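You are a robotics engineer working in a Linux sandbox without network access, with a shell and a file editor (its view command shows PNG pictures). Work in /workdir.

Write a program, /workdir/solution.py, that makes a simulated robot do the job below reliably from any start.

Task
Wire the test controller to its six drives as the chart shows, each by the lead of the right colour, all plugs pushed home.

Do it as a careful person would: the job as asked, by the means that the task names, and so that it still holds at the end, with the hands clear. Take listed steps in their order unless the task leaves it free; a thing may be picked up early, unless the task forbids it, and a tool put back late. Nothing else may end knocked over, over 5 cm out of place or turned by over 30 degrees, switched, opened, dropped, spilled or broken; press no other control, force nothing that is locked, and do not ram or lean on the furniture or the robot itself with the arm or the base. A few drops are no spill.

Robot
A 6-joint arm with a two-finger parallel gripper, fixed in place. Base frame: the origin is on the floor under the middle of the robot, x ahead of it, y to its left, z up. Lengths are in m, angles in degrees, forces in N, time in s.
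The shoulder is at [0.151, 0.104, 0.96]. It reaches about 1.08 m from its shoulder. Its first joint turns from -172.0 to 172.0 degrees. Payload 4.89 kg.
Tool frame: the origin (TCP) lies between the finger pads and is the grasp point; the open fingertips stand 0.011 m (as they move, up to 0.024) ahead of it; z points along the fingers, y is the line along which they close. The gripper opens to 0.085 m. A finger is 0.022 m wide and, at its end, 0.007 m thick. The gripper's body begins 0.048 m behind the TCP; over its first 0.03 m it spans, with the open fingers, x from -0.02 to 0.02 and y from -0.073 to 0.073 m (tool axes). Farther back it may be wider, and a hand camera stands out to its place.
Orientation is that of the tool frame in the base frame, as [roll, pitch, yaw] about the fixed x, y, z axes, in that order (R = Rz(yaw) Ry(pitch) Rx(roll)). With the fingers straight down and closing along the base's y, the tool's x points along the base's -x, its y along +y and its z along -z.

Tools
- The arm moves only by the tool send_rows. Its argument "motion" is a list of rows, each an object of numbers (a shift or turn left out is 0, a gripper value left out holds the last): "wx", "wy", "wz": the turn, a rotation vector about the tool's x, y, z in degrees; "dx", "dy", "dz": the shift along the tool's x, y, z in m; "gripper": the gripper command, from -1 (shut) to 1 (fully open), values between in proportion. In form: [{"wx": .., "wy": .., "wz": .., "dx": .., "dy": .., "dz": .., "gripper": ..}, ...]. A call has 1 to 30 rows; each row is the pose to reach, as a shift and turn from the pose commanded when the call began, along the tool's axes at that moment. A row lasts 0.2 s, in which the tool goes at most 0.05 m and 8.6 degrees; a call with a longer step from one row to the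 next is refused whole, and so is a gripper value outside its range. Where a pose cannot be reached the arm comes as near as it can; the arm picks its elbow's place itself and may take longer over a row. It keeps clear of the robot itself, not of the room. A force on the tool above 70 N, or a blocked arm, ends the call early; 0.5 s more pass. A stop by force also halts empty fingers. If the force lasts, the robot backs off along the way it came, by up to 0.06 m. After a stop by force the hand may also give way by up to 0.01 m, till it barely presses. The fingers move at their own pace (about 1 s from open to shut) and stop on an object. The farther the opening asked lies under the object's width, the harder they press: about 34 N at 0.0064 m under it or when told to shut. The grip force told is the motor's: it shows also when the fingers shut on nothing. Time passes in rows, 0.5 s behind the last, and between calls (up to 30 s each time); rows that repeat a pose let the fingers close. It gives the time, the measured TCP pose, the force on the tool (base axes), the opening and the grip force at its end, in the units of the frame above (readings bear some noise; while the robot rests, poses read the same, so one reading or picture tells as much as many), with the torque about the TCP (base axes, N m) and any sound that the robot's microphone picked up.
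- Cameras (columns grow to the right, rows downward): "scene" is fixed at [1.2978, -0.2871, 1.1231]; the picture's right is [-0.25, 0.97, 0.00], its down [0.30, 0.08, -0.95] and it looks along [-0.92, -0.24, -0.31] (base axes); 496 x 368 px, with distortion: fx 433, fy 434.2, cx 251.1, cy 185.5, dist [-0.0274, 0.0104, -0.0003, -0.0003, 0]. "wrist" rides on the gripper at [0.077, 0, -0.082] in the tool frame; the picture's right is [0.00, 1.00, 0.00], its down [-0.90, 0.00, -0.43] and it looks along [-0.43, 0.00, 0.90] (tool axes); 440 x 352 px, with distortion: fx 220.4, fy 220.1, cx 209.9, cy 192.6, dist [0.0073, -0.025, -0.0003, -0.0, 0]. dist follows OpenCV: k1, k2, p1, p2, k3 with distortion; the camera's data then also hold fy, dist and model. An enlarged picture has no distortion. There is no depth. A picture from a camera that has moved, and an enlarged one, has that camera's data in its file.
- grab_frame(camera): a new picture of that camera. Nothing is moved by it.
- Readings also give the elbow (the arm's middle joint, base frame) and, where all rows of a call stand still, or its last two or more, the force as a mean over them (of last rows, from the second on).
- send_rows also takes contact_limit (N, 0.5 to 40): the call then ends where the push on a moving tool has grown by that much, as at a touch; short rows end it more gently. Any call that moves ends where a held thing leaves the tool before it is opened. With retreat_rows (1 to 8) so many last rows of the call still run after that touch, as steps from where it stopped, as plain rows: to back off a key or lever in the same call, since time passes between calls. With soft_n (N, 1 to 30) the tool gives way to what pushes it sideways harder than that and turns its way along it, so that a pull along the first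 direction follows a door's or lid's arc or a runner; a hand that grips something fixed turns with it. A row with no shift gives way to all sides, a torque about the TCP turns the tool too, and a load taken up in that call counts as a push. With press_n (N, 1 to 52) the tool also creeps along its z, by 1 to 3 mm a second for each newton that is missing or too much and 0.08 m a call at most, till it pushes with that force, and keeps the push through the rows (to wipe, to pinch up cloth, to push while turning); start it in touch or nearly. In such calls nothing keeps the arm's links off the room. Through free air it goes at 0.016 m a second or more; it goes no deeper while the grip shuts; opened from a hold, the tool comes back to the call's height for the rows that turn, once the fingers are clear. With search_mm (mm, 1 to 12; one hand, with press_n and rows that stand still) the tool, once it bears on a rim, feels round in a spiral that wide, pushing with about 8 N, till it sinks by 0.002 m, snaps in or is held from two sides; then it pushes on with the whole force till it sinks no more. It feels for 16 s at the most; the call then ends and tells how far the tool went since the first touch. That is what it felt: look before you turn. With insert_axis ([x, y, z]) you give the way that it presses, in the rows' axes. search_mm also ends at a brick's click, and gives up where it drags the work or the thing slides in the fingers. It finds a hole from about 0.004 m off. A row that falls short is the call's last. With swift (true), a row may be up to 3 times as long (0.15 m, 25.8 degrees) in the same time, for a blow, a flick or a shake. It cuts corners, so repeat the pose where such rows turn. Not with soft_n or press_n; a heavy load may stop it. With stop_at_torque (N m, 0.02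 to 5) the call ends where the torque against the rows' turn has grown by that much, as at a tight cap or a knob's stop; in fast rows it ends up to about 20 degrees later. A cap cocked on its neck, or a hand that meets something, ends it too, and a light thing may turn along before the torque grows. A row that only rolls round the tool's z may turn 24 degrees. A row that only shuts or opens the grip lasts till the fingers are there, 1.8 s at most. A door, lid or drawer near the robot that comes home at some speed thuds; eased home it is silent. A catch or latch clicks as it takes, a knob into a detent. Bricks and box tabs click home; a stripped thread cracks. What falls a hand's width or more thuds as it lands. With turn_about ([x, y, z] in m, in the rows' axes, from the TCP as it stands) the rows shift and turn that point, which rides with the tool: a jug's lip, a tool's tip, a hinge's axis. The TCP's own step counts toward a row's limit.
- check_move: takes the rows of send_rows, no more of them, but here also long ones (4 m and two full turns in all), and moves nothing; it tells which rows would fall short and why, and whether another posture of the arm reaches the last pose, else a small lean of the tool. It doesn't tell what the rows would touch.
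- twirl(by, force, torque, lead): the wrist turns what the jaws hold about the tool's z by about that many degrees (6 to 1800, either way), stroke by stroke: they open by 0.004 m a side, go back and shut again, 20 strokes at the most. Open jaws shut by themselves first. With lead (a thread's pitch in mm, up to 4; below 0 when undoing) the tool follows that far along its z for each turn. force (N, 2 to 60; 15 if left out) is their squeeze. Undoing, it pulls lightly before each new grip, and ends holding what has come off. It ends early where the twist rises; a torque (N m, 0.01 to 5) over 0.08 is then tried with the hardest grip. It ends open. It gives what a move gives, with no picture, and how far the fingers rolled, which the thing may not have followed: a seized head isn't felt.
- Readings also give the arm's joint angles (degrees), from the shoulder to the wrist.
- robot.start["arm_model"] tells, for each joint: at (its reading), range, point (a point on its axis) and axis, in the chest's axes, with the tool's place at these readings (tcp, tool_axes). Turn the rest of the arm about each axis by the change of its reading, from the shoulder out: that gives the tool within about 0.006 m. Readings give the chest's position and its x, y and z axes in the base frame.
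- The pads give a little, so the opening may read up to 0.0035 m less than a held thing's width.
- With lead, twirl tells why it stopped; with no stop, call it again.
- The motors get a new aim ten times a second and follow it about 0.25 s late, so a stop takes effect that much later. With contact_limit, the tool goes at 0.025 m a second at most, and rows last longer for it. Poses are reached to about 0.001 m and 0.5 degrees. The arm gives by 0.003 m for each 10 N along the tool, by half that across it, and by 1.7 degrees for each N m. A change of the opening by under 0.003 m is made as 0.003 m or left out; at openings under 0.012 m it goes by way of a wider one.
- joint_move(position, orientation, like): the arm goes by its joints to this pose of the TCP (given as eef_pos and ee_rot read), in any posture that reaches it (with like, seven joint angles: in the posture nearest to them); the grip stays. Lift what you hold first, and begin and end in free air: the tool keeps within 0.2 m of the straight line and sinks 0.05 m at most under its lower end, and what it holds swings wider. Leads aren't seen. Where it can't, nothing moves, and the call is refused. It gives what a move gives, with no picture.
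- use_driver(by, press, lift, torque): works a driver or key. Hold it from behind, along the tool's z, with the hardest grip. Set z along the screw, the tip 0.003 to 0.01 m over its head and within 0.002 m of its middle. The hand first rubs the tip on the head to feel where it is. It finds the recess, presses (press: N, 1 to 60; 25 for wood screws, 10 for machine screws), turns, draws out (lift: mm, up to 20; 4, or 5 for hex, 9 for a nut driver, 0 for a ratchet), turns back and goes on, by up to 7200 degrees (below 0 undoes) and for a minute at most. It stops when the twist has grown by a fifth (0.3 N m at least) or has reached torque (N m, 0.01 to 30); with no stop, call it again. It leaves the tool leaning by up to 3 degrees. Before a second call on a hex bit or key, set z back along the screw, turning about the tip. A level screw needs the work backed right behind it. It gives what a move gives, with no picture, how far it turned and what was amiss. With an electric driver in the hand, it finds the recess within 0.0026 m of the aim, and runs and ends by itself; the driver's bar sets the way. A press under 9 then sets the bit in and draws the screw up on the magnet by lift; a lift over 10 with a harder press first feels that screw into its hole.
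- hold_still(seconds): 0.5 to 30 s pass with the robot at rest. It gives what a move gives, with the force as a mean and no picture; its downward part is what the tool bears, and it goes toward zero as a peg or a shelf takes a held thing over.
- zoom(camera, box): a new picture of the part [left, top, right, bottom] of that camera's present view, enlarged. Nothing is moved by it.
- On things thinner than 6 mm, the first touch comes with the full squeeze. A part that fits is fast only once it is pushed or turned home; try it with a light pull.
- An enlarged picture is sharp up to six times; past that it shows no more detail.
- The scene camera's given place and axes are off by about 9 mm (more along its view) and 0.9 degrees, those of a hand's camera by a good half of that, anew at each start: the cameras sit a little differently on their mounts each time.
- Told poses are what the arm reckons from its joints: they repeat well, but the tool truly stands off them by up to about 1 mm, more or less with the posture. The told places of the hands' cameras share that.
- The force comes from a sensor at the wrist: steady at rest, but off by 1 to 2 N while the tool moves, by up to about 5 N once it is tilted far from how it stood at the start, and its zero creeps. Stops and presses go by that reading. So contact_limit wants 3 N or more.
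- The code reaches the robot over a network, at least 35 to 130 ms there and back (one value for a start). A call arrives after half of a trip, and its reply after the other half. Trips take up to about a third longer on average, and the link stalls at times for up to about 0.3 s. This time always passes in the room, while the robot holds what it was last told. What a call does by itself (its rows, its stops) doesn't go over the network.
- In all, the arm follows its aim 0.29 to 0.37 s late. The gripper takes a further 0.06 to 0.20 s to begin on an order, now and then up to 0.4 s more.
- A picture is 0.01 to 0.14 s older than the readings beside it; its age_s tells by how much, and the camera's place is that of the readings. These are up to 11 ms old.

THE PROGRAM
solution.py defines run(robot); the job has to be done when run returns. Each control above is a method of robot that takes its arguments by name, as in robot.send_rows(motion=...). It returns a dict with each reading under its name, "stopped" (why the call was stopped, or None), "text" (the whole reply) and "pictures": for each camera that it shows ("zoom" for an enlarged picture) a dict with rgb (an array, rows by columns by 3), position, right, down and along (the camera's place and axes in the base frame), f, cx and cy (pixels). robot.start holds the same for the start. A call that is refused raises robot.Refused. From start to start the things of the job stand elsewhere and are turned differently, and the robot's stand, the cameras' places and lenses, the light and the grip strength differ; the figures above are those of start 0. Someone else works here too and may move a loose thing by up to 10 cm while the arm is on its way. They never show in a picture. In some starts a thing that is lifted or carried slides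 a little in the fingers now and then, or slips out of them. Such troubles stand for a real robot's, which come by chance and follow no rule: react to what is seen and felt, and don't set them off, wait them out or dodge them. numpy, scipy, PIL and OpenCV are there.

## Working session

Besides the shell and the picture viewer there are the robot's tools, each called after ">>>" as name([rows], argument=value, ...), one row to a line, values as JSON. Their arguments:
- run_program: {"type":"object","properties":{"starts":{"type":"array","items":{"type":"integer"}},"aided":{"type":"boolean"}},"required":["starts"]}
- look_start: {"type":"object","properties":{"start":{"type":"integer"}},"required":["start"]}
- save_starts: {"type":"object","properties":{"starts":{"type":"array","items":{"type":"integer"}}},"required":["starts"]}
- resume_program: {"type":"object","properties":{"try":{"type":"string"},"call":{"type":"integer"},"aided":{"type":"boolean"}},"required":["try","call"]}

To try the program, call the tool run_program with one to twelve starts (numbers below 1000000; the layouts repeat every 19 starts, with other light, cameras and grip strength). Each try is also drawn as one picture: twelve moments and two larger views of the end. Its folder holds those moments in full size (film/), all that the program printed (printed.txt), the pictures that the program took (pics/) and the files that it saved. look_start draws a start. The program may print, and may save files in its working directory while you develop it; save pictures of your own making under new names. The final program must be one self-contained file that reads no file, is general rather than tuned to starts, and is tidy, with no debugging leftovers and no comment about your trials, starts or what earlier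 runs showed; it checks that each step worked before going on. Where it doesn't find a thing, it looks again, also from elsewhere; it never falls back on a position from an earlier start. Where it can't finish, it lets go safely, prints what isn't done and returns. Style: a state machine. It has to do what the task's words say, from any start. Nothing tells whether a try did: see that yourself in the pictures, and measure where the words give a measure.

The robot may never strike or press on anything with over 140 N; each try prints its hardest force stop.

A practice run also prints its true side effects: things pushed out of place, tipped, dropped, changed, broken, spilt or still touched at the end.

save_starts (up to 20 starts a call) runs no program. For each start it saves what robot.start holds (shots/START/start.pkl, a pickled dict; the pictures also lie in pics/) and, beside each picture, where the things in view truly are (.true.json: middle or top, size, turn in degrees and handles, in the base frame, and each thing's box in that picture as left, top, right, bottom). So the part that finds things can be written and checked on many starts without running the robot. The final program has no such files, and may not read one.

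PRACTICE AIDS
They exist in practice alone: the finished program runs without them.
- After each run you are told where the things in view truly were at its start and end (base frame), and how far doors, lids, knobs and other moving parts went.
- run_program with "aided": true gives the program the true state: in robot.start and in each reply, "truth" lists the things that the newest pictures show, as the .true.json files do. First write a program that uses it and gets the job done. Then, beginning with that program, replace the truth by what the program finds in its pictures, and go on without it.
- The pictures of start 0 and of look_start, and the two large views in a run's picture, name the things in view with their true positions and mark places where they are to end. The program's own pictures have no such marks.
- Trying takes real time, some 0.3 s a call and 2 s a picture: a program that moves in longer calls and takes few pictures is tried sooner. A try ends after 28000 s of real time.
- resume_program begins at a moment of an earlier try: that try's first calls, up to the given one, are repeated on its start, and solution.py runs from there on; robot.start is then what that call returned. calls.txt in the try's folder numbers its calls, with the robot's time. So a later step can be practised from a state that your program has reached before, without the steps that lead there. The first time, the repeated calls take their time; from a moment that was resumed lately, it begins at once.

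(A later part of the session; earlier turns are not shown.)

```bash
cd /workdir && cat src/b_text.py src/c_plug.py
```

```text
# ------------------------------------------------------------- the chart and the drives' names

CHART_HUES = {"red": 0, "orange": 25, "yellow": 50, "green": 130, "purple": 275}


def word_shape(light):
    """Light lettering on a dark ground, cut out and scaled so that like words have a high dot product."""
    ground, peak = np.percentile(light, [30, 98])
    ink = np.clip((light - ground) / max(peak - ground, 1), 0, 1)
    labels, _ = ndimage.label(ink > 0.5)
    rim = np.r_[labels[0], labels[-1], labels[:, 0], labels[:, -1]]
    letters = (labels > 0) & ~np.isin(labels, rim) & (np.bincount(labels.ravel())[labels] > 10)
    if not letters.any():
        return np.zeros(16 * 80)
    left, top, width, height = cv2.boundingRect(np.uint8(letters))
    word = cv2.resize(np.float32(ink[top:top + height, left:left + width]), (80, 16), interpolation=cv2.INTER_AREA)
    word = cv2.GaussianBlur(word, (0, 0), 1.2)
    return unit((word - word.mean()).ravel() + 1e-9)


def find_drives(view, row, side):
    """The sockets on one side of the controller, each with the name that is printed under it."""
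    guesses, _ = socket_peaks(view, row.point(side * 0.3, 0, PORT_HEIGHT), row, 0.145, 0.004)
    places = [place for place in (find_socket(view, guess, row, 0.003) for guess in guesses) if place is not None]
    drives = []
    for place in sorted(places, key=lambda place: -place @ row.left):
        left = row.local(place)[0]
        name, _ = view.sample(patch(row.point(left, 0, 0.0115), -row.left, -UP, 0.0295, 0.0095, 0.0003))
        drives.append((row.point(left, 0, PORT_HEIGHT), word_shape(grey(name))))
    return drives


def chart_labels(rgb):
    """The corners of the chart's six dark labels, from the top down, or None."""
    brightest = cv2.GaussianBlur(rgb.max(axis=2), (0, 0), 0.7).astype(np.float32)
    paper = cv2.dilate(cv2.medianBlur(np.uint8(brightest), 7), disc(20))
    for share in (0.5, 0.42, 0.58, 0.35):
        dark = ndimage.binary_fill_holes(brightest < share * paper)
        solid = cv2.morphologyEx(np.uint8(dark), cv2.MORPH_OPEN, np.ones((9, 9), np.uint8))
        boxes = []
        for contour in cv2.findContours(solid, cv2.RETR_LIST, cv2.CHAIN_APPROX_NONE)[0]:
            points = contour[:, 0].astype(np.float32)
            corners = points[[(points @ way).argmax() for way in ((-1, -1), (1, -1), (1, 1), (-1, 1))]]
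            width, height = np.linalg.norm(corners[1] - corners[0]), np.linalg.norm(corners[3] - corners[0])
            if height > 8 and 2.2 < width / height < 6 and cv2.contourArea(corners) > 0.85 * cv2.contourArea(contour):
                boxes.append(corners)
        for box in boxes:
            width = np.linalg.norm(box[1] - box[0])
            column = sorted((other for other in boxes if np.all(np.abs(other - box)[:, 0] < 0.5 * width)),
                            key=lambda other: other[0, 1])
            steps = np.diff([other[:, 1].mean() for other in column])
            if len(column) == 6 and steps.max() < 1.5 * steps.min():
                return column
    return None


def read_chart(view):
    """For ports A to F: the colour of the chart's line and the name at its end; None if it can't be read."""
    rgb = np.ascontiguousarray(view.rgb[::-1, ::-1])
    labels = chart_labels(rgb)
    if labels is None:
        return None
    names, misfits = [], []
    for corners in labels:
        flatten = cv2.getPerspectiveTransform(corners, np.float32([(160, 0), (320, 0), (320, 48), (160, 48)]))
        line = cv2.warpPerspective(rgb, flatten, (320, 48), borderMode=cv2.BORDER_REPLICATE)
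        names.append(word_shape(grey(line[2:-2, 162:-2])))
        paper = np.percentile(line[:, 60:150].reshape(-1, 3), 85, axis=0)
        tints = np.float32(np.median(line[12:36, 90:150], axis=1) / paper)
        hues, saturations, _ = cv2.cvtColor(tints[None], cv2.COLOR_RGB2HSV)[0].T
        vivid = np.argsort(saturations)[-4]
        misfits.append([abs(wrap(hues[vivid] - CHART_HUES[colour])) / 25 + 10 * max(0.3 - saturations[vivid], 0)
                        if colour in CHART_HUES else 4 * saturations[vivid] for colour in COLOURS])
    lines, colours = linear_sum_assignment(misfits)
    if np.array(misfits)[lines, colours].max() > 1.3:
        return None
    return [COLOURS[index] for index in colours], names


def match_names(chart_names, drive_names):
    """For each of the chart's names, the drive that bears it; None if they don't match clearly."""
    likeness = np.array(chart_names) @ np.array(drive_names).T
    lines, drives = linear_sum_assignment(-likeness)
    clear = (likeness.argmax(axis=1) == drives) & (likeness[lines, drives] > 0.5)
    return drives if clear.sum() >= len(lines) - 1 else None


# ----------------------------------------------------------------------------------- colours

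# Hue range and least saturation of each lead, once the bench's own colour is divided out.
HUES = {"red": (-14, 10.5, 0.46), "orange": (10.5, 29, 0.48), "yellow": (29, 62, 0.46),
        "green": (85, 178, 0.27), "purple": (255, 330, 0.3)}
COLOURS = (*HUES, "white")


def ramp(values, middle, width):
    return np.clip((values - middle) / width + 0.5, 0, 1).astype(np.float32)


def bench_colour(rgb):
    pixels = rgb[::3, ::3].reshape(-1, 3).astype(np.float32)
    red, green, blue = pixels.T
    bluish = (blue > 1.08 * red) & (blue > 0.97 * green) & (green > 1.03 * red) & (blue > 70) & (blue < 1.6 * red)
    return np.median(pixels[bluish], axis=0) if bluish.mean() > 0.02 else None


def colour_maps(rgb, bench):
    """For each lead's colour and for the bare bench, how much each pixel looks like it (0 to 1)."""
    relative = cv2.GaussianBlur(rgb.astype(np.float32), (0, 0), 0.5) / bench.astype(np.float32)
    hue, saturation, value = cv2.split(cv2.cvtColor(relative, cv2.COLOR_RGB2HSV))
    hue = (hue + 25) % 360 - 25
    maps = {name: ramp(saturation, least, 0.18) * ramp(value, 0.3, 0.2) * ((hue > low) & (hue <= high))
            for name, (low, high, least) in HUES.items()}
    neutral = ramp(relative[..., 0] / np.maximum(relative[..., 2], 0.01), 1.1, 0.08) * ramp(-saturation, -0.4, 0.08)
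    maps["white"] = neutral * ramp(relative[..., 1], 1.05, 0.35) * (hue < 70)
    _, saturation, value = cv2.split(cv2.cvtColor(cv2.GaussianBlur(relative, (0, 0), 1.2), cv2.COLOR_RGB2HSV))
    maps["bare"] = np.float32((saturation < 0.13) & (value > 0.55))
    return maps


# ------------------------------------------------------------------------------------- plugs

# A plug's corners from the cord to the tip: distance along its axis from the barrel's middle, radius.
PLUG_PROFILE = 0.001 * np.array([(-22, 2), (-22, 3.4), (-12, 5.1), (-12, 6.6), (-10.6, 8), (10.6, 8), (12, 7),
                                 (12.6, 8), (19.2, 8), (20, 7.2), (20, 4.5), (31, 4.5), (32, 3.5), (32, 0)])
PLUG_REAR, BARREL_REAR, BARREL_FRONT, PLUG_SHOULDER, PLUG_TIP = -0.022, -0.012, 0.012, 0.020, 0.032
PLUG_RINGS = PLUG_PROFILE[[4, 7]]
PLUG_RADIUS = 0.008
CORD_RADIUS = 0.002
CORD_LENGTH = 0.35


@dataclass
class Plug:
    colour: str
    centre: np.ndarray      # the middle of the barrel
    axis: np.ndarray        # toward the tip
    score: float = 0.0

    def along(self, distance):
        return self.centre + distance * self.axis


def plug_radius(along):
    return np.interp(along, PLUG_PROFILE[:, 0] + 1e-7 * np.arange(len(PLUG_PROFILE)), PLUG_PROFILE[:, 1],
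                     left=CORD_RADIUS, right=0.0)


def plug_outline(centre, axis, eye):
    """Points of a plug's outline as seen from `eye`, and their outward normals."""
    eye_along = (eye - centre) @ axis
    toward = eye - centre - eye_along * axis
    distance = np.linalg.norm(toward)
    toward = toward / distance
    side = np.cross(axis, toward)
    edges = np.diff(PLUG_PROFILE, axis=0)
    tilts = np.arctan2(-edges[:, 1], edges[:, 0])
    samples = []
    for (start, radius), (length, growth), tilt in zip(PLUG_PROFILE, edges, tilts):
        if length > 0.004:
            share = np.linspace(0.08, 0.92, round(length / 0.0015))
            along, radii = start + share * length, radius + share * growth
            cosine = np.clip((radii - np.tan(tilt) * (eye_along - along)) / distance, -1, 1)
            samples.append(np.column_stack([along, radii, np.arccos(cosine), np.full(len(share), tilt)]))
    for (along, radius), before, after in zip(PLUG_PROFILE[1:], tilts, tilts[1:]):
        count = round(np.pi * radius / 0.001)
        angles = (np.arange(count) + 0.5) * np.pi / count
        tilt = np.arctan((radius - distance * np.cos(angles)) / (eye_along - along + 1e-9))
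        corner = np.column_stack([np.full(count, along), np.full(count, radius), angles, tilt])
        samples.append(corner[(tilt >= before) & (tilt <= after)])
    samples = np.vstack(samples)
    along, radius, angle, tilt = np.vstack([samples, samples * [1, 1, -1, 1]]).T[..., None]
    outward = np.cos(angle) * toward + np.sin(angle) * side
    points = centre + along * axis + radius * outward
    normals = np.cos(tilt) * outward + np.sin(tilt) * axis
    sight = points[:, None] - centre + unit(eye - points)[:, None] * np.arange(0.001, 0.02, 0.001)[:, None]
    depth = sight @ axis
    hidden = np.linalg.norm(sight - depth[..., None] * axis, axis=-1) < plug_radius(depth) - 0.00015
    visible = ~hidden.any(axis=1)
    return points[visible], normals[visible]


def held_outline(centre, axis, eye):
    """The outline of a plug between the pads: they hide its flanks, but its rings show from so near."""
    points, normals = plug_outline(centre, axis, eye)
    side = unit(np.cross(axis, eye - centre))
    angles = np.radians(np.arange(-50, 51, 7))[:, None]
    arc = np.cos(angles) * np.cross(side, axis) + np.sin(angles) * side
    for along, radius in PLUG_RINGS:
        ring = centre + along * axis + radius * arc
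        points = np.vstack([points, ring])
        normals = np.vstack([normals, unit(np.cross(np.cross(axis, arc), eye - ring))])
    shown = np.abs((points - centre) @ side) < 0.0068
    return points[shown], normals[shown]


def find_edges(view, points, normals, reach):
    """How far along its normal each outline point finds an edge in the picture, and how clear it is."""
    pixel = np.linalg.norm(points.mean(axis=0) - view.place) / view.focal[0]
    step = pixel / 2
    offsets = np.arange(-round(reach / step) - 3, round(reach / step) + 4) * step
    tangents = np.cross(normals, unit(points - view.place))
    lines = points[:, None] + offsets[:, None] * normals[:, None]
    image = np.sqrt(view.rgb.astype(np.float32) + 20)
    colours = np.mean([view.sample(lines + shift * pixel * tangents[:, None], image)[0] for shift in (-1, 0, 1)], 0)
    slope = np.linalg.norm(ndimage.gaussian_filter1d(colours, 1.6, axis=1, order=1), axis=-1)
    weighted = slope * np.exp(-0.5 * (offsets / (0.8 * reach)) ** 2)
    weighted[:, 1:-1] *= (slope[:, 1:-1] >= slope[:, :-2]) & (slope[:, 1:-1] >= slope[:, 2:])
    best = weighted[:, 2:-2].argmax(axis=1) + 2
    before, peak, after = (slope[np.arange(len(points)), best + k] for k in (-1, 0, 1))
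    found = offsets[best] + step * np.clip(0.5 * (before - after) / np.minimum(before - 2 * peak + after, -1e-9), -1, 1)
    clear = np.clip(weighted[np.arange(len(points)), best] / 0.3, 0, 1)
    return found, clear * view.inside(view.project(points), 3)


def fit_plug(views, plug, frame, spread, reaches=(0.003, 0.002, 0.0012, 0.0008, 0.0006), outline=plug_outline):
    """Refine a plug on the edges in `views`; its score becomes the share of its outline that fits.

    `spread` tells how far the pose may be off: three shifts and three turns along the columns of `frame`.
    """
    change = np.zeros(6)
    centre, axis = plug.centre, plug.axis
    for reach in reaches:
        slopes, misses, clears = [], [], []
        for view in views:
            points, normals = outline(centre, axis, view.place)
            found, clear = find_edges(view, points, normals, reach)
            slopes.append(np.hstack([normals @ frame, np.cross(points - centre, normals) @ frame]))
            misses.append(found)
            clears.append(clear)
        slopes, misses, clears = np.vstack(slopes), np.concatenate(misses), np.concatenate(clears)
        step, left, tolerance = np.zeros(6), misses, max(0.4 * reach, 0.0002)
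        for _ in range(6):
            weights = clears / (1 + (left / tolerance) ** 2) ** 2 / (3 * tolerance) ** 2
            normal = slopes.T @ (slopes * weights[:, None]) + np.diag(1 / spread ** 2)
            step = np.linalg.solve(normal, slopes.T @ (weights * misses) - change / spread ** 2)
            left = misses - slopes @ step
        change += step
        centre, axis = centre + frame @ step[:3], turn(frame @ step[3:]) @ axis
    return Plug(plug.colour, centre, axis, float(np.mean((np.abs(left) < 0.0004) * (clears > 0.3))))


def fit_held_plug(view, expected, hand):
    """The plug between the fingers; it is sought farther afield if it isn't as expected."""
    spread = np.array([0.004, 0.0015, 0.004, 0.01, 0.2, 0.015])
    best = fit_plug([view], expected, hand, spread, outline=held_outline)
    if best.score < 0.72:
        for along, down, pitch in product((0, -0.005, 0.005, -0.01, 0.01), (0, -0.005, 0.005), (0, -0.3, 0.3)):
            start = Plug(expected.colour, expected.along(along) + down * hand[:, 2],
                         turn(pitch * hand[:, 1]) @ expected.axis)
            found = fit_plug([view], start, hand, spread, outline=held_outline)
            best = found if found.score > best.score + 0.03 else best
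    return best


def plug_pattern(colour, heading, step):
    """Weights that sum a colour map to about 1 over a plug that lies along `heading`, and less elsewhere."""
    reach = round(0.04 / step)
    rows, columns = np.mgrid[-reach:reach + 1, -reach:reach + 1] * step
    along = columns * np.cos(heading) + rows * np.sin(heading)
    aside = np.abs(rows * np.cos(heading) - columns * np.sin(heading))

    def part(rear, front, inner, outer):
        mask = ramp(along, rear, step) * ramp(-along, -front, step) * ramp(-aside, -outer, step)
        mask = mask * ramp(aside, inner, step) if inner else mask
        return mask / mask.sum()

    pattern = (0.7 * part(-0.011, 0.011, 0, 0.007) + 0.2 * part(-0.021, -0.013, 0, 0.0035)
               + 0.1 * part(-0.028, -0.023, 0, 0.0018)
               - 0.5 * part(-0.012, 0.016, 0.0105, 0.0135) - 0.25 * part(-0.026, -0.016, 0.0065, 0.0105))
    if colour == "white":
        return pattern - 0.15 * part(0.034, 0.039, 0, 0.004)
    return pattern - 0.4 * part(0.015, 0.03, 0, 0.005)


def spot_plugs(colour, image, grid, step, least=0.45):
    """Plugs lying flat in a colour map that is laid out on the level `grid`, the clearest first."""
    thick = cv2.blur(image, (round(0.011 / step) | 1,) * 2)
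    seeds = np.argwhere((thick > 0.55) & (thick == ndimage.maximum_filter(thick, round(0.012 / step) | 1)))
    across, down = unit(grid[0, 1] - grid[0, 0]), unit(grid[1, 0] - grid[0, 0])
    headings = np.radians(np.arange(0, 360, 10))
    patterns = [plug_pattern(colour, heading, step) for heading in headings]
    slack = round(0.012 / step)
    pad = len(patterns[0]) // 2 + slack
    padded = np.pad(image, pad)
    plugs, tried = [], []
    for seed in seeds:
        if any(np.linalg.norm(seed - other) * step < 0.008 for other in tried) or len(tried) > 40:
            continue
        tried.append(seed)
        window = padded[seed[0]:seed[0] + 2 * pad + 1, seed[1]:seed[1] + 2 * pad + 1]
        scores = np.array([cv2.matchTemplate(window, pattern, cv2.TM_CCORR) for pattern in patterns])
        k, i, j = np.unravel_index(scores.argmax(), scores.shape)
        centre = grid[tuple(seed)] + step * ((j - slack) * across + (i - slack) * down)
        axis = np.cos(headings[k]) * across + np.sin(headings[k]) * down
        plugs.append(Plug(colour, centre, axis, float(scores.max())))
    kept = []
    for plug in sorted(plugs, key=lambda plug: -plug.score):
        if plug.score > least and all(np.linalg.norm(plug.centre - other.centre) > 0.0145 for other in kept):
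            kept.append(plug)
    return kept
```

```bash
cd /workdir && cat src/d_bench.py src/e_plan.py
```

```text
# ------------------------------------------------------------------------ the bench's top

@dataclass
class Socket:
    name: str
    place: np.ndarray
    colour: str = ""        # of the lead that belongs in it
    filled: bool = False

    def seated_plug(self, row):
        return Plug(self.colour, self.place - PLUG_SHOULDER * row.inward, row.inward)


def near_plug(points, plug, margin, eye=None):
    """Which of the points lie over a plug, as seen from `eye` or from straight above."""
    ends = np.array([plug.along(PLUG_REAR), plug.along(PLUG_TIP)])
    if eye is not None:
        ends = eye + (ends - eye) * ((points[..., 2].mean() - eye[2]) / (ends[:, 2:] - eye[2]))
    length = np.linalg.norm((ends[1] - ends[0])[:2])
    direction = (ends[1] - ends[0])[:2] / length
    offsets = (points - ends[0])[..., :2]
    along = PLUG_REAR + (offsets @ direction) * (PLUG_TIP - PLUG_REAR) / length
    aside = np.abs(offsets @ [-direction[1], direction[0]])
    radius = np.maximum(plug_radius(along - margin), plug_radius(along + margin))
    return (along > PLUG_REAR - margin) & (along < PLUG_TIP + margin) & (aside < radius + margin)


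class BenchMap:
    """Colour maps of a piece of the bench, laid out on a level grid at the height of a lying plug."""

    def __init__(self, views, grid, step, row, seated, bench):
        self.views, self.grid, self.step, self.row = views, grid, step, row
        self.maps = {kind: np.zeros(grid.shape[:2], np.float32) for kind in (*COLOURS, "bare")}
        self.view_maps = []
        best = np.zeros(grid.shape[:2])
        in_front = row.local(grid)[..., 1] > 0.004
        for view in views:
            own_bench = bench_colour(view.rgb)
            maps = colour_maps(view.rgb, bench if own_bench is None else own_bench)
            self.view_maps.append(maps)
            pixels = view.project(grid)
            margin = np.minimum(pixels, np.array(view.rgb.shape[1::-1]) - 1 - pixels).min(axis=-1)
            use = in_front & (margin > best)
            best = np.where(use, margin, best)
            shown = np.ones(grid.shape[:2], bool)
            for plug in seated:
                shown &= ~near_plug(grid, plug, 0.003, view.place)
            for kind, image in self.maps.items():
                image[use] = (view.sample(grid, maps[kind])[0] * shown)[use]
        self.seen = best > 0

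    def plugs(self, colour, least=0.6):
        """What looks like a plug of a colour, the likeliest first; beyond the row's ends it is less likely."""
        plugs = spot_plugs(colour, self.maps[colour], self.grid, self.step, least)
        for plug in plugs:
            plug.score -= 0.3 * (abs(self.row.local(plug.centre)[0]) > 0.45)
        return sorted((plug for plug in plugs if plug.score > least), key=lambda plug: -plug.score)

    def at(self, points, image):
        """Values of an image on the grid at points of the bench."""
        across, down = self.grid[0, 1] - self.grid[0, 0], self.grid[1, 0] - self.grid[0, 0]
        offsets = np.asarray(points) - self.grid[0, 0]
        cells = np.array([offsets @ down, offsets @ across]) / self.step ** 2
        return ndimage.map_coordinates(np.float32(image), cells, order=1)

    def edge_distance(self):
        """How far each cell lies inside the rim of the bench's top."""
        bare = cv2.morphologyEx(np.uint8(self.maps["bare"] > 0.5), cv2.MORPH_OPEN, disc(round(0.008 / self.step)))
        labels, _ = ndimage.label(cv2.dilate(bare, disc(round(0.012 / self.step))))
        top = np.zeros_like(bare)
        if bare.any():
            main = np.uint8(labels == np.bincount(labels[bare > 0]).argmax()) * bare
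            cv2.fillConvexPoly(top, cv2.convexHull(cv2.findNonZero(main)), 1)
        return ndimage.distance_transform_edt(np.pad(top, 1))[1:-1, 1:-1] * self.step

    def lead_mask(self, colour, loose):
        """The cells that show a lead, without the metal of other plugs, which may look white."""
        mask = (self.maps[colour] > 0.5) & (np.abs(self.row.local(self.grid)[..., 0]) < 0.45)
        for plug in loose:
            if colour == "white" != plug.colour:
                mask &= ~near_plug(self.grid, plug, 0.003)
        labels, _ = ndimage.label(mask)
        return mask & (np.bincount(labels.ravel())[labels] * self.step ** 2 > 80e-6)

    def room(self, colour, loose):
        """How far each cell lies from anything but the lead of that colour."""
        own = cv2.dilate(np.uint8(self.lead_mask(colour, loose)), disc(round(0.007 / self.step))) > 0
        for plug in loose:
            if plug.colour == colour:
                own |= near_plug(self.grid, plug, 0.01)
        taken = cv2.morphologyEx(np.uint8((self.maps["bare"] < 0.5) & ~own), cv2.MORPH_OPEN, disc(2))
        return ndimage.distance_transform_edt(taken == 0) * self.step

    def crossings(self, loose):
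        """The pairs of colours (lower, upper) of which the one lead passes under the other."""
        masks = {colour: self.lead_mask(colour, loose) for colour in COLOURS}
        gaps = {colour: (cv2.morphologyEx(np.uint8(mask), cv2.MORPH_CLOSE, disc(round(0.012 / self.step))) > 0) & ~mask
                for colour, mask in masks.items()}
        hidden = {(lower, upper): np.sum(gaps[lower] & masks[upper]) * self.step ** 2
                  for lower, upper in permutations(COLOURS, 2)}
        return {(lower, upper) for (lower, upper), area in hidden.items() if area > 8e-6 + 2 * hidden[upper, lower]}

    def shows(self, plug):
        """How much of a plug's barrel shows its colour, in the view that shows it best."""
        points = patch(plug.centre, plug.axis, unit(np.cross(UP, plug.axis)), 0.008, 0.004, 0.001)
        shares = [np.mean(np.prod(view.sample(points, maps[plug.colour]), axis=0))
                  for view, maps in zip(self.views, self.view_maps)]
        return float(max(shares))


@dataclass
class Grasp:
    cost: float
    axes: np.ndarray
    opening: float
    entry: float            # where along the plug the fingers come down
    hold: float             # where along the plug they shut
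    back_out: float         # how far to draw the plug back from under a cord before lifting it


def hand_points(opening):
    """Points on the hand's outside, in the tool's axes."""
    half = opening / 2
    slices = [(FINGER_TIP, 0.011, half + 0.007), (0.012, 0.011, half + 0.013), (0.0, 0.011, half + 0.014),
              (-0.015, 0.012, half + 0.017), (-0.03, 0.014, half + 0.03), (-0.048, 0.02, 0.062),
              (-0.078, 0.022, 0.068), (-0.09, 0.04, 0.04), (-0.14, 0.04, 0.04)]
    points = [(x * depth, y * width, z) for z, depth, width in slices for x in (-1, 0, 1) for y in (-1, -0.6, 0.6, 1)]
    camera = [(0.077 + x, y, -0.082 + z) for x in (-0.02, 0.03) for y in (-0.025, 0.025) for z in (-0.02, 0.012)]
    return np.array(points + camera)


def hand_clearance(place, axes, opening, row, seated):
    """The least distance of the hand from the row of boxes and, seen from above, from seated plugs."""
    points = row.local(place + hand_points(opening) @ axes.T)
    left, out, up = points.T
    clearance = np.maximum.reduce([out, up - BOX_HEIGHT - 0.004, np.abs(left) - 0.415]).min()
    for plug in seated:
        aside = np.abs(left - row.local(plug.centre)[0]) - PLUG_RADIUS
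        behind = out - (PLUG_SHOULDER - PLUG_REAR)
        clearance = min(clearance, np.maximum.reduce([aside, behind, up - PORT_HEIGHT - PLUG_RADIUS]).min())
    return clearance


def grasp_place(point, axes, opening, row, floor=0.0015, deepest=0.0075):
    """The TCP's place with the fingertips round `point`, as deep as the bench allows."""
    corners = np.array([(x * FINGER_HALF_WIDTH, y * (opening / 2 + FINGER_THICKNESS), 0)
                        for x in (-1, 1) for y in (-1, 1)]) @ axes.T
    room = (point[2] + corners[:, 2].min() - row.origin[2] - floor) / -axes[2, 2]
    return point + (min(room, deepest) - FINGER_TIP) * axes[:, 2]


def grasp_axes(arm, plug, row, seated):
    """Ways to hold the hand over a plug within reach and clear of the boxes, with their cost."""
    heading = heading_of(plug.axis)
    slope = float(np.clip(np.degrees(np.arcsin(plug.axis[2])), -25, 25))
    slope = slope if abs(slope) > 8 else 0.0
    leans = [(abs(pitch) * (1 if pitch > 0 else 3) + 2.5 * abs(roll) + 2 * abs(spin), spin, pitch, roll)
             for spin in (0, -9, 9) for pitch in (0, 6, 12, 18, 24, 30, -6, -12) for roll in range(-24, 25, 6)]
    for cost, spin, pitch, roll in sorted(leans):
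        axes = hand_axes(heading + spin, slope + pitch, roll)
        place = grasp_place(plug.centre, axes, 0.024, row)
        if hand_clearance(place, axes, 0.024, row, seated) > 0.002 and arm.reaches(place, axes) \
                and arm.reaches(place - 0.06 * axes[:, 2], axes):
            return axes, cost / 60
    return None, np.inf


def plan_grasp(arm, plug, bench_map, others, row, seated):
    """The least troublesome way to take a plug, or None.

    A cord that lies over the plug is swept aside: the open fingers come down beside it and slide along.
    """
    axes, lean_cost = grasp_axes(arm, plug, row, seated)
    if axes is None:
        return None
    step = 0.001
    ahead = level(heading_of(plug.axis))
    grid = patch(plug.centre, ahead, np.cross(UP, ahead), 0.06, 0.03, step)
    along, aside = np.meshgrid(np.arange(-60, 61) * step, np.abs(np.arange(-30, 31)) * step)
    radius = plug_radius(along)
    own = (aside < radius + 0.0025) & (along < PLUG_TIP + 0.003) | near_plug(grid, plug, 0.003)
    low, high = np.zeros(own.shape, bool), np.zeros(own.shape, bool)
    for colour in COLOURS:
        cord = bench_map.at(grid, bench_map.maps[colour]) > 0.5
        if colour == plug.colour:
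            low |= cord & ~own
            continue
        on_top = cord & (aside < radius - 0.001) & (along > PLUG_REAR)
        if colour == "white":
            cord = cv2.morphologyEx(np.uint8(cord), cv2.MORPH_OPEN, disc(1)) > 0
            on_top &= cord & (along < BARREL_FRONT - 0.002)
            cord &= ~own | on_top
        hanging = [np.linalg.norm((grid - other.along(PLUG_REAR))[..., :2], axis=-1) < 0.075
                   for other in seated if other.colour == colour]
        low |= cord
        high |= cord & (on_top.sum() > 12 or np.any(hanging, axis=0))
    solid = np.any([near_plug(grid, other, 0.0005) for other in others] + [np.zeros(own.shape, bool)], axis=0)
    covering = high & (aside < 0.012)
    grasps = []
    for opening in (0.027, 0.022):
        between = aside < opening / 2
        fingers = ~between & (aside < opening / 2 + 0.011)
        for hold in (0.0, -0.004, -0.008):
            for entry in hold + np.arange(-36, 49, 4) * step:
                landing = np.abs(along - entry) < 0.0125
                swept = (along > min(entry, hold) - 0.0125) & (along < max(entry, hold) + 0.0125)
                in_front = along[covering & (along > entry) & (along < PLUG_TIP + 0.004)]
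                cost = (lean_cost + 0.2 * (opening < 0.025) + 50 * abs(hold) + 22 * abs(entry - hold)
                        + min(np.sum(high & between & landing) / 12, 4) + np.sum(high & fingers & landing) / 200
                        + np.sum(low & (between | fingers) & swept) / 400
                        + np.sum(solid & (between | fingers) & swept) / 15)
                back_out = PLUG_TIP + 0.008 - max(in_front.min(), hold + 0.011) if len(in_front) else 0.0
                grasps.append(Grasp(cost, axes, opening, entry, hold, back_out))
    for grasp in sorted(grasps, key=lambda grasp: grasp.cost):
        place = grasp_place(plug.along(grasp.entry), axes, grasp.opening, row)
        if hand_clearance(place, axes, grasp.opening, row, seated) > 0.002 and arm.reaches(place, axes):
            return grasp
    return None


# ---------------------------------------------------------------------- the order of the work

SET_ASIDE_OUT = 0.205       # this far from the row, a plug is clear of the cords that hang between sockets


def under_drape(plug, ends, row):
    """Whether a cord between the sockets `ends` comes to lie over a plug, or to shut it in."""
    low, high = sorted(row.local(end.place)[0] for end in ends)
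    left, out, _ = row.local([plug.along(PLUG_SHOULDER), plug.along(PLUG_REAR)]).T
    inset = np.minimum(high - left, left - low)
    return bool(np.any((inset > -0.03) & (out < np.clip(0.09 + 0.75 * inset, 0.09, 0.16))))


def order_costs(free_plugs, leads, crossings, row):
    """For each lead, the least trouble in wiring all of them if it goes first.

    It is trouble if an earlier lead covers a later one's plugs, or is pulled from under a later one.
    """
    covered = {(colour, other): np.array([under_drape(plug, leads[other], row) for plug in plugs], bool)
               for colour, plugs in free_plugs.items() for other in free_plugs}
    costs = {}
    for order in permutations(free_plugs):
        cost = 0.0
        for index, colour in enumerate(order):
            hidden = np.any([covered[colour, other] for other in order[:index]], axis=0)
            cost += 1.0 if np.all(hidden) else 0.25 * np.any(hidden)
            cost += 0.6 * any((colour, other) in crossings for other in order[index + 1:])
        costs[order[0]] = min(cost, costs.get(order[0], np.inf))
    return costs


def crowding(bench_map, room, edges, centres, axes):
    """A cost for plugs that lie at `centres`: of being near other things or near the rim of the bench."""
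    body = centres[:, None] + np.array([-0.04, -0.02, 0.0, 0.02, 0.035])[:, None] * axes[:, None]
    return (np.maximum(0.05 - bench_map.at(body, room).min(axis=1), 0) / 0.025) ** 2 / 2 \
        + (np.maximum(0.085 - bench_map.at(centres, edges), 0) / 0.015) ** 2 / 2


def spots_on_bench(row):
    left, out = np.meshgrid(np.arange(-0.42, 0.421, 0.01), np.arange(0.1, 0.231, 0.01))
    return row.origin + np.column_stack([left.ravel(), out.ravel(), np.full(left.size, PLUG_RADIUS)]) @ row.axes


def plan_landing(arm, ends, bench_map, room, edges, row):
    """Which socket of a lead to fill first and where its other plug is to lie then, with the cost of that."""
    spots = spots_on_bench(row)
    left, out, _ = row.local(spots).T
    plans = []
    for first, second in permutations(ends):
        away = (spots - first.seated_plug(row).centre) * [1, 1, 0]
        span = np.linalg.norm(away, axis=1)
        costs = (crowding(bench_map, room, edges, spots, unit(away)) + 8 * np.abs(0.33 - span) + 100 * (span > 0.34)
                 + 100 * (away @ (second.place - first.place) <= 0) + 15 * np.maximum(0.19 - out, 0))
        for index in np.argsort(costs)[:40:4]:
            axes = hand_axes(heading_of(away[index]))
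            joints = arm.solve(spots[index] + 0.02 * UP, axes)
            awkward = 1.5 if joints is None else max(abs(np.degrees(joints[5])) - 140, 0) / 30
            plans.append((costs[index] + awkward, first, spots[index]))
    return min(plans, key=lambda plan: plan[0])


def plan_resting_place(arm, plug, anchor, bench_map, room, edges, row):
    """Where to lay a plug down well out from the row, near its present place and within its cord's reach."""
    spots = spots_on_bench(row)
    left, out, _ = row.local(spots).T
    costs = (crowding(bench_map, room, edges, spots, np.tile(row.inward, (len(spots), 1)))
             + 60 * np.abs(SET_ASIDE_OUT - out) + 15 * np.abs(left - row.local(plug.along(-0.04))[0]))
    if anchor is not None:
        costs += 100 * np.maximum(np.linalg.norm(spots - anchor, axis=1) - 0.3, 0)
    return spots[costs.argmin()]
```

```bash
cd /workdir && cat src/f_job.py src/z_dev.py
```

```text
# --------------------------------------------------------------------------------------- job

CARRY_HEIGHT = 0.095        # of a held plug over the bench
STANDOFF = 0.017            # of its tip from the socket while it is lined up
PIN_LENGTH = PLUG_TIP - PLUG_SHOULDER
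HANG_HEIGHT = 0.35          # a lead that is held by one plug hangs down this far,
HANG_BACK = 0.09            # and its other plug hangs this far behind the held one
MOST_PICKS = 18


class Job:
    """A state machine: each state is a method that does one step, checks it and returns the next state."""

    def __init__(self, robot):
        self.robot = robot
        self.arm = Arm(robot)
        self.row = None
        self.sockets = []
        self.bench = None
        self.loose = []
        self.plug = self.socket = self.grasp = self.held = None
        self.picks = 0
        self.failed_places = []
        self.set_aside_counts = {colour: 0 for colour in COLOURS}

    def run(self):
        state = self.find_controller
        while state is not None:
            print("state", state.__name__)
            try:
                state = state()
            except (Trouble, self.robot.Refused) as trouble:
                print(f"{state.__name__}: {trouble}")
                state = self.recover

    # Helpers

    @property
    def seated(self):
        return [socket.seated_plug(self.row) for socket in self.sockets if socket.filled]

    def ends(self, colour):
        return [socket for socket in self.sockets if socket.colour == colour]

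    def face_row(self, left, spin, pitch, distance, height):
        """Put the camera at a distance from a point of the row, facing it."""
        heading = self.row.heading + spin
        camera = self.row.point(left, 0, height) - distance * level(heading)
        place, axes = self.arm.camera_pose(camera, hand_axes(heading, pitch))
        self.arm.move((place, self.arm.lean_to_reach(place, axes)))

    def held_plug(self):
        centre, axis = self.held
        return Plug(self.plug.colour, self.arm.place + self.arm.axes @ centre, self.arm.axes @ axis)

    def check_grip(self):
        if not 0.0125 < self.arm.gap < 0.0178:
            raise Trouble(f"the fingers don't hold the plug alone (opening {self.arm.gap})")

    def pose_for_plug(self, centre, heading, also_back=0.0):
        """A pose of the hand that holds the plug level at `centre`, rolled no more than the reach needs."""
        held_centre, held_axis = self.held
        side = unit(np.cross(held_axis, [0, 0, 1.0]))
        in_hand = np.column_stack([-held_axis, side, np.cross(-held_axis, side)])
        for roll in sorted(range(-44, 45, 4), key=abs):
            axes = hand_axes(heading, 0, roll) @ in_hand.T
            place = centre - axes @ held_centre
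            if all(self.arm.reaches(place + ahead * level(heading), axes) for ahead in {0.0, also_back}):
                return place, axes
        raise Trouble("a pose of the plug is out of reach")

    # States

    def find_controller(self):
        arm = self.arm
        hint = busy_point(View(self.robot.start["pictures"]["scene"]))
        first = arm.azimuth(arm.place if hint is None else hint)
        for swing in (0, -25, 25, -55, 55, -90, 90, -125, 125):
            azimuth = first + swing
            if abs(azimuth) > 150:
                continue
            self.swing_to(azimuth)
            for row in controller_guesses(arm.look(), arm.pivots[0])[:2]:
                self.row = row
                self.face_row(0, 0, 15, 0.19, 0.24)
                view = arm.look()
                pixels = find_ports(view, row)
                if pixels is not None:
                    self.sightings = [(view, np.arange(6), pixels)]
                    self.row, _, error = fit_row(self.sightings, row)
                    if error < 0.5:
                        return self.calibrate
        self.row = None
        return None

    def swing_to(self, azimuth):
        """Go round the robot, high above everything, and look down and outward."""
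        arm = self.arm
        now = arm.azimuth(arm.place)
        goals = []
        for angle in np.linspace(now, azimuth, int(abs(azimuth - now) / 30) + 2)[1:]:
            place = arm.pivots[0] + 0.5 * level(angle)
            goals.append((np.r_[place[:2], USUAL_BENCH_HEIGHT + 0.48], hand_axes(angle)))
        arm.move(*goals, opening=FULL_OPENING)

    def calibrate(self):
        for look in ((0, 35, 35, 0.2, 0.15), (0, -35, 35, 0.2, 0.15), (0, 0, 0, 0.14, 0.21)):
            self.face_row(*look)
            view = self.arm.look()
            found = [find_socket(view, self.row.point(left, 0, PORT_HEIGHT), self.row, 0.013) for left in PORT_OFFSETS]
            ports = [index for index, place in enumerate(found) if place is not None]
            if len(ports) >= 3:
                self.sightings.append((view, np.array(ports), view.project([found[index] for index in ports])))
                self.row, self.arm.fix, error = fit_row(self.sightings, self.row)
        if len(self.sightings) < 4 or error > 0.4:
            raise Trouble("the looks at the ports don't agree")
        print(self.row, self.arm.fix, error)
        self.bench = bench_colour(view.rgb)
        self.sockets = [Socket(name, self.row.point(left, 0, PORT_HEIGHT)) for name, left in zip("ABCDEF", PORT_OFFSETS)]
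        for socket, colour, left in zip(self.sockets[:6], ("red", "orange", "green", "purple", "yellow", "white"),
                                        (0.37, -0.2, 0.285, -0.285, 0.2, -0.37)):
            socket.colour = colour
            self.sockets.append(Socket("drive " + colour, self.row.point(left, 0, PORT_HEIGHT), colour))
        return self.survey

    def survey(self):
        """Look at the whole bench: which sockets are filled, and where the loose plugs lie."""
        arm, row = self.arm, self.row
        self.face_row(0, 0, -12, 0.19, 0.52)
        views = [arm.look(row.point(left, 0.165, 0), 1.8) for left in (0.215, -0.215)]
        grid = patch(row.point(0, 0.2, PLUG_RADIUS), row.left, row.inward, 0.5, 0.2, 0.001)
        self.overview = BenchMap(views, grid, 0.001, row, self.seated, self.bench)
        for socket in self.sockets:
            if socket.filled and self.overview.shows(socket.seated_plug(row)) < 0.3:
                print("  came out", socket.name)
                socket.filled = False
                self.overview = BenchMap(views, grid, 0.001, row, self.seated, self.bench)
        self.edges = self.overview.edge_distance()
        self.loose = []
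        for colour in COLOURS:
            wanted = sum(not end.filled for end in self.ends(colour))
            self.loose += self.overview.plugs(colour)[:wanted] if wanted else []
        for plug in self.loose:
            print("  loose", plug.colour, row.local(plug.centre), round(wrap(heading_of(plug.axis) - row.heading)), round(plug.score, 2))
        return self.choose

    def choose(self):
        """Pick the next plug: the second one of a begun lead, one that is about to be covered, or a first one."""
        row = self.row
        if all(socket.filled for socket in self.sockets) or self.picks >= MOST_PICKS:
            return None
        self.picks += 1
        leads = {colour: self.ends(colour) for colour in COLOURS}
        filled = {colour: sum(end.filled for end in ends) for colour, ends in leads.items()}
        options = {}
        for plug in self.loose:
            grasp = plan_grasp(self.arm, plug, self.overview, [other for other in self.loose if other is not plug], row, self.seated)
            if grasp is not None:
                shut_in = any(under_drape(plug, ends, row) for colour, ends in leads.items() if filled[colour] == 2)
                failures = sum(np.linalg.norm(place - plug.centre) < 0.015 for place in self.failed_places)
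                options.setdefault(plug.colour, []).append((min(grasp.cost, 4) + 0.8 * shut_in + 1.5 * failures, plug))
        easiest = {colour: min(plugs, key=lambda option: option[0]) for colour, plugs in options.items()}
        if not easiest:
            return None
        self.socket = self.landing = None
        begun = [colour for colour in easiest if filled[colour] == 1]
        if begun:
            _, self.plug = min((easiest[colour] for colour in begun), key=lambda option: option[0])
            self.socket = next(end for end in leads[self.plug.colour] if not end.filled)
            print("  chose", self.plug.colour, row.local(self.plug.centre), "->", self.socket.name)
            return self.inspect
        free = {colour: [plug for cost, plug in plugs if cost < easiest[colour][0] + 0.7] for colour, plugs in options.items()}
        crossings = self.overview.crossings(self.loose)
        costs = order_costs(free, leads, crossings, row)
        landings = {colour: plan_landing(self.arm, leads[colour], self.overview, self.overview.room(colour, self.loose), self.edges, row)
                    for colour in free}
        print("  order", {c[:2]: (round(float(costs[c]), 2), round(float(easiest[c][0]), 2), round(float(landings[c][0]), 2)) for c in free}, crossings)
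        colour = min(free, key=lambda colour: costs[colour] + 0.5 * easiest[colour][0] + 0.3 * landings[colour][0])
        for other, plugs in free.items():
            if other != colour and self.set_aside_counts[other] < 2 and all(under_drape(plug, leads[colour], row) for plug in plugs):
                self.set_aside_counts[other] += 1
                self.plug = max(plugs, key=lambda plug: row.local(plug.centre)[1])
                print("  chose", self.plug.colour, row.local(self.plug.centre), "-> aside")
                return self.inspect
        self.plug = easiest[colour][1]
        _, self.socket, self.landing = landings[colour]
        print("  chose", self.plug.colour, row.local(self.plug.centre), "->", self.socket.name, row.local(self.landing))
        return self.inspect

    def inspect(self):
        """Look at the chosen plug from right above, and plan the grasp."""
        arm, row, plug = self.arm, self.row, self.plug
        axes, _ = grasp_axes(arm, plug, row, self.seated)
        place, _ = arm.camera_pose(plug.centre - 0.195 * axes[:, 2], axes)
        for back in (0, 0.02, 0.04, 0.06, 0.08):
            if arm.reaches(place + back * axes[:, 0], axes):
                break
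        arm.move((place + back * axes[:, 0], axes), opening=0.027)
        self.top_view = arm.look(plug.centre, 2.4)
        grid = patch(plug.centre, row.left, row.inward, 0.08, 0.08, 0.001)
        bench_map = BenchMap([self.top_view], grid, 0.001, row, self.seated, self.bench)
        nearby = [other for colour in COLOURS for other in bench_map.plugs(colour)]
        alike = [other for other in nearby if other.colour == plug.colour]
        if not alike:
            raise Trouble("the plug is no longer there")
        found = min(alike, key=lambda other: np.linalg.norm(other.centre - plug.centre))
        self.plug = fit_plug([self.top_view], found, hand_axes(heading_of(found.axis)),
                             np.array([0.004, 0.004, 0.003, 0.01, 0.1, 0.15]))
        others = [other for other in nearby if other is not found]
        self.grasp = plan_grasp(arm, self.plug, bench_map, others, row, self.seated)
        print("  plug", row.local(self.plug.centre), self.plug.axis, round(self.plug.score, 2), round(found.score, 2))
        if self.grasp is None:
            raise Trouble("no way to take the plug")
        print("  grasp", {k: np.round(v, 3) for k, v in vars(self.grasp).items() if k != "axes"}, self.grasp.axes[:, 2])
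        return self.take_plug

    def take_plug(self):
        arm, row, grasp = self.arm, self.row, self.grasp
        axes, down = grasp.axes, grasp.axes[:, 2]
        hover = grasp_place(self.plug.along(grasp.entry), axes, grasp.opening, row) - 0.05 * down
        arm.move((hover - 0.035 * down if arm.reaches(hover - 0.035 * down, axes) else hover, axes), (hover, axes), opening=grasp.opening)
        view = arm.look(self.plug.along(0.005), 3)
        plug = fit_plug([self.top_view, view], self.plug, axes, np.array([0.003, 0.003, 0.004, 0.01, 0.15, 0.1]))
        check = fit_plug([view], plug, axes, np.full(6, 0.001), (0.001, 0.0006))
        print("  plug", row.local(plug.centre), plug.axis, round(plug.score, 2), round(check.score, 2))
        if check.score < 0.3:
            raise Trouble("the plug has moved")
        self.plug = plug
        entry = grasp_place(plug.along(grasp.entry), axes, grasp.opening, row)
        hold = grasp_place(plug.along(grasp.hold), axes, grasp.opening, row)
        arm.move((entry - 0.02 * down, axes), step=0.015)
        if abs(grasp.entry - grasp.hold) > 0.001:
            if arm.feel(entry - 0.004 * down, 5, axes=axes) or arm.feel(hold - 0.004 * down, 6, axes=axes):
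                print("  met something while sweeping")
        if arm.feel(hold + 0.001 * down, 4, axes=axes):
            print("  touch", (arm.place - hold) @ down)
            if (hold - arm.place) @ down > 0.005:
                raise Trouble("the fingers land on something")
            arm.follow([(arm.place - 0.001 * down, axes)])
        arm.grip(0)
        self.check_grip()
        self.note_hold(plug)
        if grasp.back_out:
            arm.move((arm.place - grasp.back_out * level(heading_of(plug.axis)) + 0.004 * UP, axes), step=0.01)
        if self.socket is None:
            return self.set_aside
        return self.carry if self.landing is None else self.lay_out

    def note_hold(self, plug):
        """Work out how the plug sits in the fingers from how it lay, and keep a picture's measure to compare with."""
        arm = self.arm
        height = self.row.local(plug.centre)[2] - PLUG_RADIUS
        if abs(height) < 0.0013 and abs(plug.axis[2]) < 0.06:
            plug = Plug(plug.colour, plug.centre - height * UP, level(heading_of(plug.axis)))
        self.held = (plug.centre - arm.place) @ arm.axes * [1, 0, 1], unit(plug.axis @ arm.axes * [1, 0, 1])
        self.as_taken = None
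        self.measure_held(arm.look(self.held_plug().along(0.012), 3.1))

    def measure_held(self, view):
        """Follow any slide of the plug since it was taken; the fingers alone set its place sideways."""
        arm = self.arm
        seen = fit_held_plug(view, self.held_plug(), arm.axes)
        if seen.score < 0.4:
            raise Trouble("the plug isn't seen between the fingers")
        now = np.array([seen.centre - arm.place, seen.axis]) @ arm.axes
        across_sight = np.cross(unit(seen.centre - view.place) @ arm.axes, [0, 1.0, 0])

        def differs(change, slack):
            shifts = change[0] + np.array([[PLUG_REAR], [PLUG_TIP]]) * change[1]
            return np.abs(shifts @ across_sight).max() > slack or np.abs(shifts[:, ::2]).max() > 3 * slack

        if self.as_taken is None:
            self.as_taken = now if differs(now - self.held, 0.0025) else np.array(self.held), now
        pose, measure = self.as_taken
        centre, axis = pose + (now - measure) * differs(now - measure, 0.0009)
        before = self.held
        self.held = np.array([centre[0], now[0, 1], centre[2]]), unit(axis * [1, 0, 1])
        print("  held", self.held, round(seen.score, 2), "was", before, "seen", now[0], now[1])
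        if differs(now - measure, 0.0009): print("  slid", 1000 * (now - measure)[0], np.degrees((now - measure)[1, 2]))

    def raised(self, height):
        """The hand's pose with the held plug straight up at a height over the bench."""
        place = self.arm.place + (height - self.row.local(self.held_plug().centre)[2]) * UP
        return place, self.arm.lean_to_reach(place, self.arm.axes)

    def set_aside(self):
        """Lay the held plug down well out from the row."""
        arm, row, plug = self.arm, self.row, self.held_plug()
        anchor = next((other.centre for other in self.seated if other.colour == plug.colour), None)
        room = self.overview.room(plug.colour, self.loose)
        spot = plan_resting_place(arm, plug, anchor, self.overview, room, self.edges, row)
        print("  aside", row.local(spot))
        height = max(row.local(plug.centre)[2], 0.03)
        arm.move(self.raised(height), self.pose_for_plug(spot + (height - PLUG_RADIUS) * UP, row.heading),
                 self.pose_for_plug(spot + 0.012 * UP, row.heading), step=0.02)
        arm.feel(arm.place - 0.014 * UP, 4)
        return self.let_go

    def lay_out(self):
        """Lift the lead clear of the others, and lay it down so that its other plug lands on a free spot."""
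        arm, row = self.arm, self.row
        above = self.socket.place - (PLUG_TIP + STANDOFF + 0.015) * row.inward + (CARRY_HEIGHT - PORT_HEIGHT) * UP
        away = unit((self.landing - above) * [1, 1, 0])
        touch = self.landing + 0.03 * away
        start = touch + HANG_BACK * row.inward
        left, out, _ = row.local(self.held_plug().centre)
        lifted = row.point(left, 0.12, HANG_HEIGHT + 0.06)
        arm.move(self.raised(0.1), self.pose_for_plug(lifted, row.heading), step=0.025)
        self.check_grip()
        goals = [np.r_[start[:2], lifted[2]]]
        for angle in np.radians(np.arange(0, 91, 15)):
            goal = start + np.sin(angle) * (above - start)
            goals.append(np.r_[goal[:2], above[2] + np.cos(angle) * (HANG_HEIGHT - CARRY_HEIGHT)])
        arm.move(self.pose_for_plug(goals[0], row.heading), step=0.03)
        self.check_grip()
        arm.move(*(self.pose_for_plug(goal, row.heading) for goal in goals[1:]), step=0.025)
        self.check_grip()
        return self.lower

    def carry(self):
        """Bring a lead's second plug over its socket, never farther from the first than it lay."""
        arm, row = self.arm, self.row
        plug = self.held_plug()
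        anchor = next(other.along(PLUG_REAR) for other in self.seated if other.colour == plug.colour)
        away = (plug.along(PLUG_REAR) - anchor) * [1, 1, 0]
        place, axes = self.raised(CARRY_HEIGHT)
        place = place - unit(away) * np.clip(np.linalg.norm(away) - 0.27, 0, 0.04)
        above = self.socket.place - (PLUG_TIP + STANDOFF + 0.04) * row.inward + (CARRY_HEIGHT - PORT_HEIGHT) * UP
        arm.move((place, axes), self.pose_for_plug(above, row.heading), step=0.025)
        self.check_grip()
        return self.lower

    def lower(self):
        arm, row = self.arm, self.row
        ready = self.socket.place - (PLUG_TIP + STANDOFF) * row.inward
        above = ready + (CARRY_HEIGHT - PORT_HEIGHT) * UP
        arm.move(self.pose_for_plug(above, row.heading), self.pose_for_plug(ready, row.heading, 0.035), step=0.015)
        self.check_grip()
        return self.line_up

    def line_up(self):
        arm, row, socket = self.arm, self.row, self.socket
        for _ in range(4):
            view = arm.look(self.held_plug().along(0.012), 3.1)
            self.measure_held(view)
            plug = self.held_plug()
            hole = find_socket(view, socket.place, row, 0.004)
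            print("  hole", None if hole is None else row.axes @ (hole - socket.place))
            self.hole = socket.place + (0 if hole is None else (hole - socket.place) @ row.left) * row.left
            miss = row.axes @ (self.hole - STANDOFF * row.inward - plug.along(PLUG_TIP))
            tilt = np.degrees(np.arccos(plug.axis @ row.inward))
            print("  miss", miss, tilt)
            if np.linalg.norm(miss) < 0.003 and tilt < 4:
                return self.push_home
            arm.move(self.pose_for_plug(self.hole - (PLUG_TIP + STANDOFF) * row.inward, row.heading, 0.035), step=0.01)
            self.check_grip()
        raise Trouble("the plug can't be lined up")

    def depth(self):
        return (self.held_plug().along(PLUG_TIP) - self.hole) @ self.row.inward

    def push_home(self):
        arm, row = self.arm, self.row
        place, axes = self.pose_for_plug(self.hole - (PLUG_TIP + 0.004) * row.inward, row.heading, 0.02)
        arm.move((place, axes), step=0.007)
        miss = row.axes @ (self.hole - self.held_plug().along(PLUG_TIP))
        print("  miss", miss)
        arm.sounds.clear()
        arm.feel(place + (0.004 + PIN_LENGTH + 0.008) * row.inward, 8, step=0.002, axes=axes)
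        print("  depth", self.depth())
        if self.depth() < 0.004:
            arm.rows([{}] * 3, press_n=20, search_mm=4, insert_axis=list(map(float, row.inward @ arm.axes)))
            print("  searched, depth", self.depth())
        if self.depth() < 0.004:
            raise Trouble("the plug didn't enter")
        for limit in (18, 30):
            arm.feel(arm.place + 0.014 * row.inward, limit, step=0.002)
            print("  depth", self.depth())
            if arm.heard("snap"):
                self.socket.filled = True
                return self.let_go
        raise Trouble("the plug didn't snap home")

    def let_go(self):
        arm = self.arm
        arm.grip(0.026)
        self.held = None
        place = arm.place - 0.07 * arm.axes[:, 2]
        arm.move((place, arm.lean_to_reach(place, arm.axes)), step=0.025)
        return self.survey

    def recover(self):
        arm = self.arm
        if self.plug is None:
            return None
        self.failed_places.append(self.plug.centre)
        if self.held is not None and arm.gap > 0.008:
            if self.row.local(self.held_plug().centre)[1] < 0.07:
                arm.move((arm.place - 0.02 * self.row.inward, arm.axes), (arm.place - 0.06 * self.row.inward, arm.axes), step=0.01)
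            arm.feel(np.r_[arm.place[:2], self.row.origin[2] + FINGER_TIP + 0.004], 4)
        arm.grip(0.03)
        self.held = None
        place = np.r_[arm.place[:2], max(arm.place[2], self.row.origin[2] + 0.13)]
        arm.move((place, arm.lean_to_reach(place, arm.axes)), step=0.025)
        return self.survey


def run(robot):
    job = Job(robot)
    job.run()
    print("filled", sum(socket.filled for socket in job.sockets), "picks", job.picks, "t", job.arm.reply["t"])


# dev harness
import pickle, time, traceback, builtins
_log = open('log.txt', 'w') if __name__ != 'offline' else None
def print(*a):
    if _log: builtins.print(*a, file=_log, flush=True)
    else: builtins.print(*a)
np.set_printoptions(precision=4, suppress=True, linewidth=200)
class _Rec:
    def __init__(s, robot):
        s._r = robot; s.start = robot.start; s.Refused = robot.Refused; s._n = 0
        s._f = open('rec.pkl', 'wb'); pickle.dump(dict(robot.start), s._f)
    def __getattr__(s, name):
        fn = getattr(s._r, name)
        def call(**kw):
            s._n += 1
            try:
                r = fn(**kw)
            except s.Refused as e:
                print('   #%d %s REFUSED %s' % (s._n, name, e)); pickle.dump((name, kw, str(e)), s._f); raise
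            pickle.dump((name, kw, dict(r)), s._f); s._f.flush()
            if 'eef_pos' in r:
                extra = [l for l in r['text'].split('\n') if l.startswith(('heard', 'the tool went'))]
                print('   #%d t=%.1f %s n=%d %s p=%s r=%s F=%s gap=%s %s %s' % (s._n, r['t'], name[:4], len(kw.get('motion', [])), {k: v for k, v in kw.items() if k not in ('motion', 'insert_axis')} or '', r['eef_pos'], r['ee_rot'], r.get('mean force', r['ft_force']), r['finger_gap'], (r['stopped'] or '')[:70], extra or ''))
            else:
                print('   #%d %s' % (s._n, name))
            return r
        return call
_run = run
def run(robot):
    t0 = time.time()
    try:
        _run(_Rec(robot))
    except Exception:
        print(traceback.format_exc()); builtins.print(traceback.format_exc()[-600:])
    _log.close()
    builtins.print('real', int(time.time() - t0), 's;', open('log.txt').read().strip().split('\n')[-1][:300])
```

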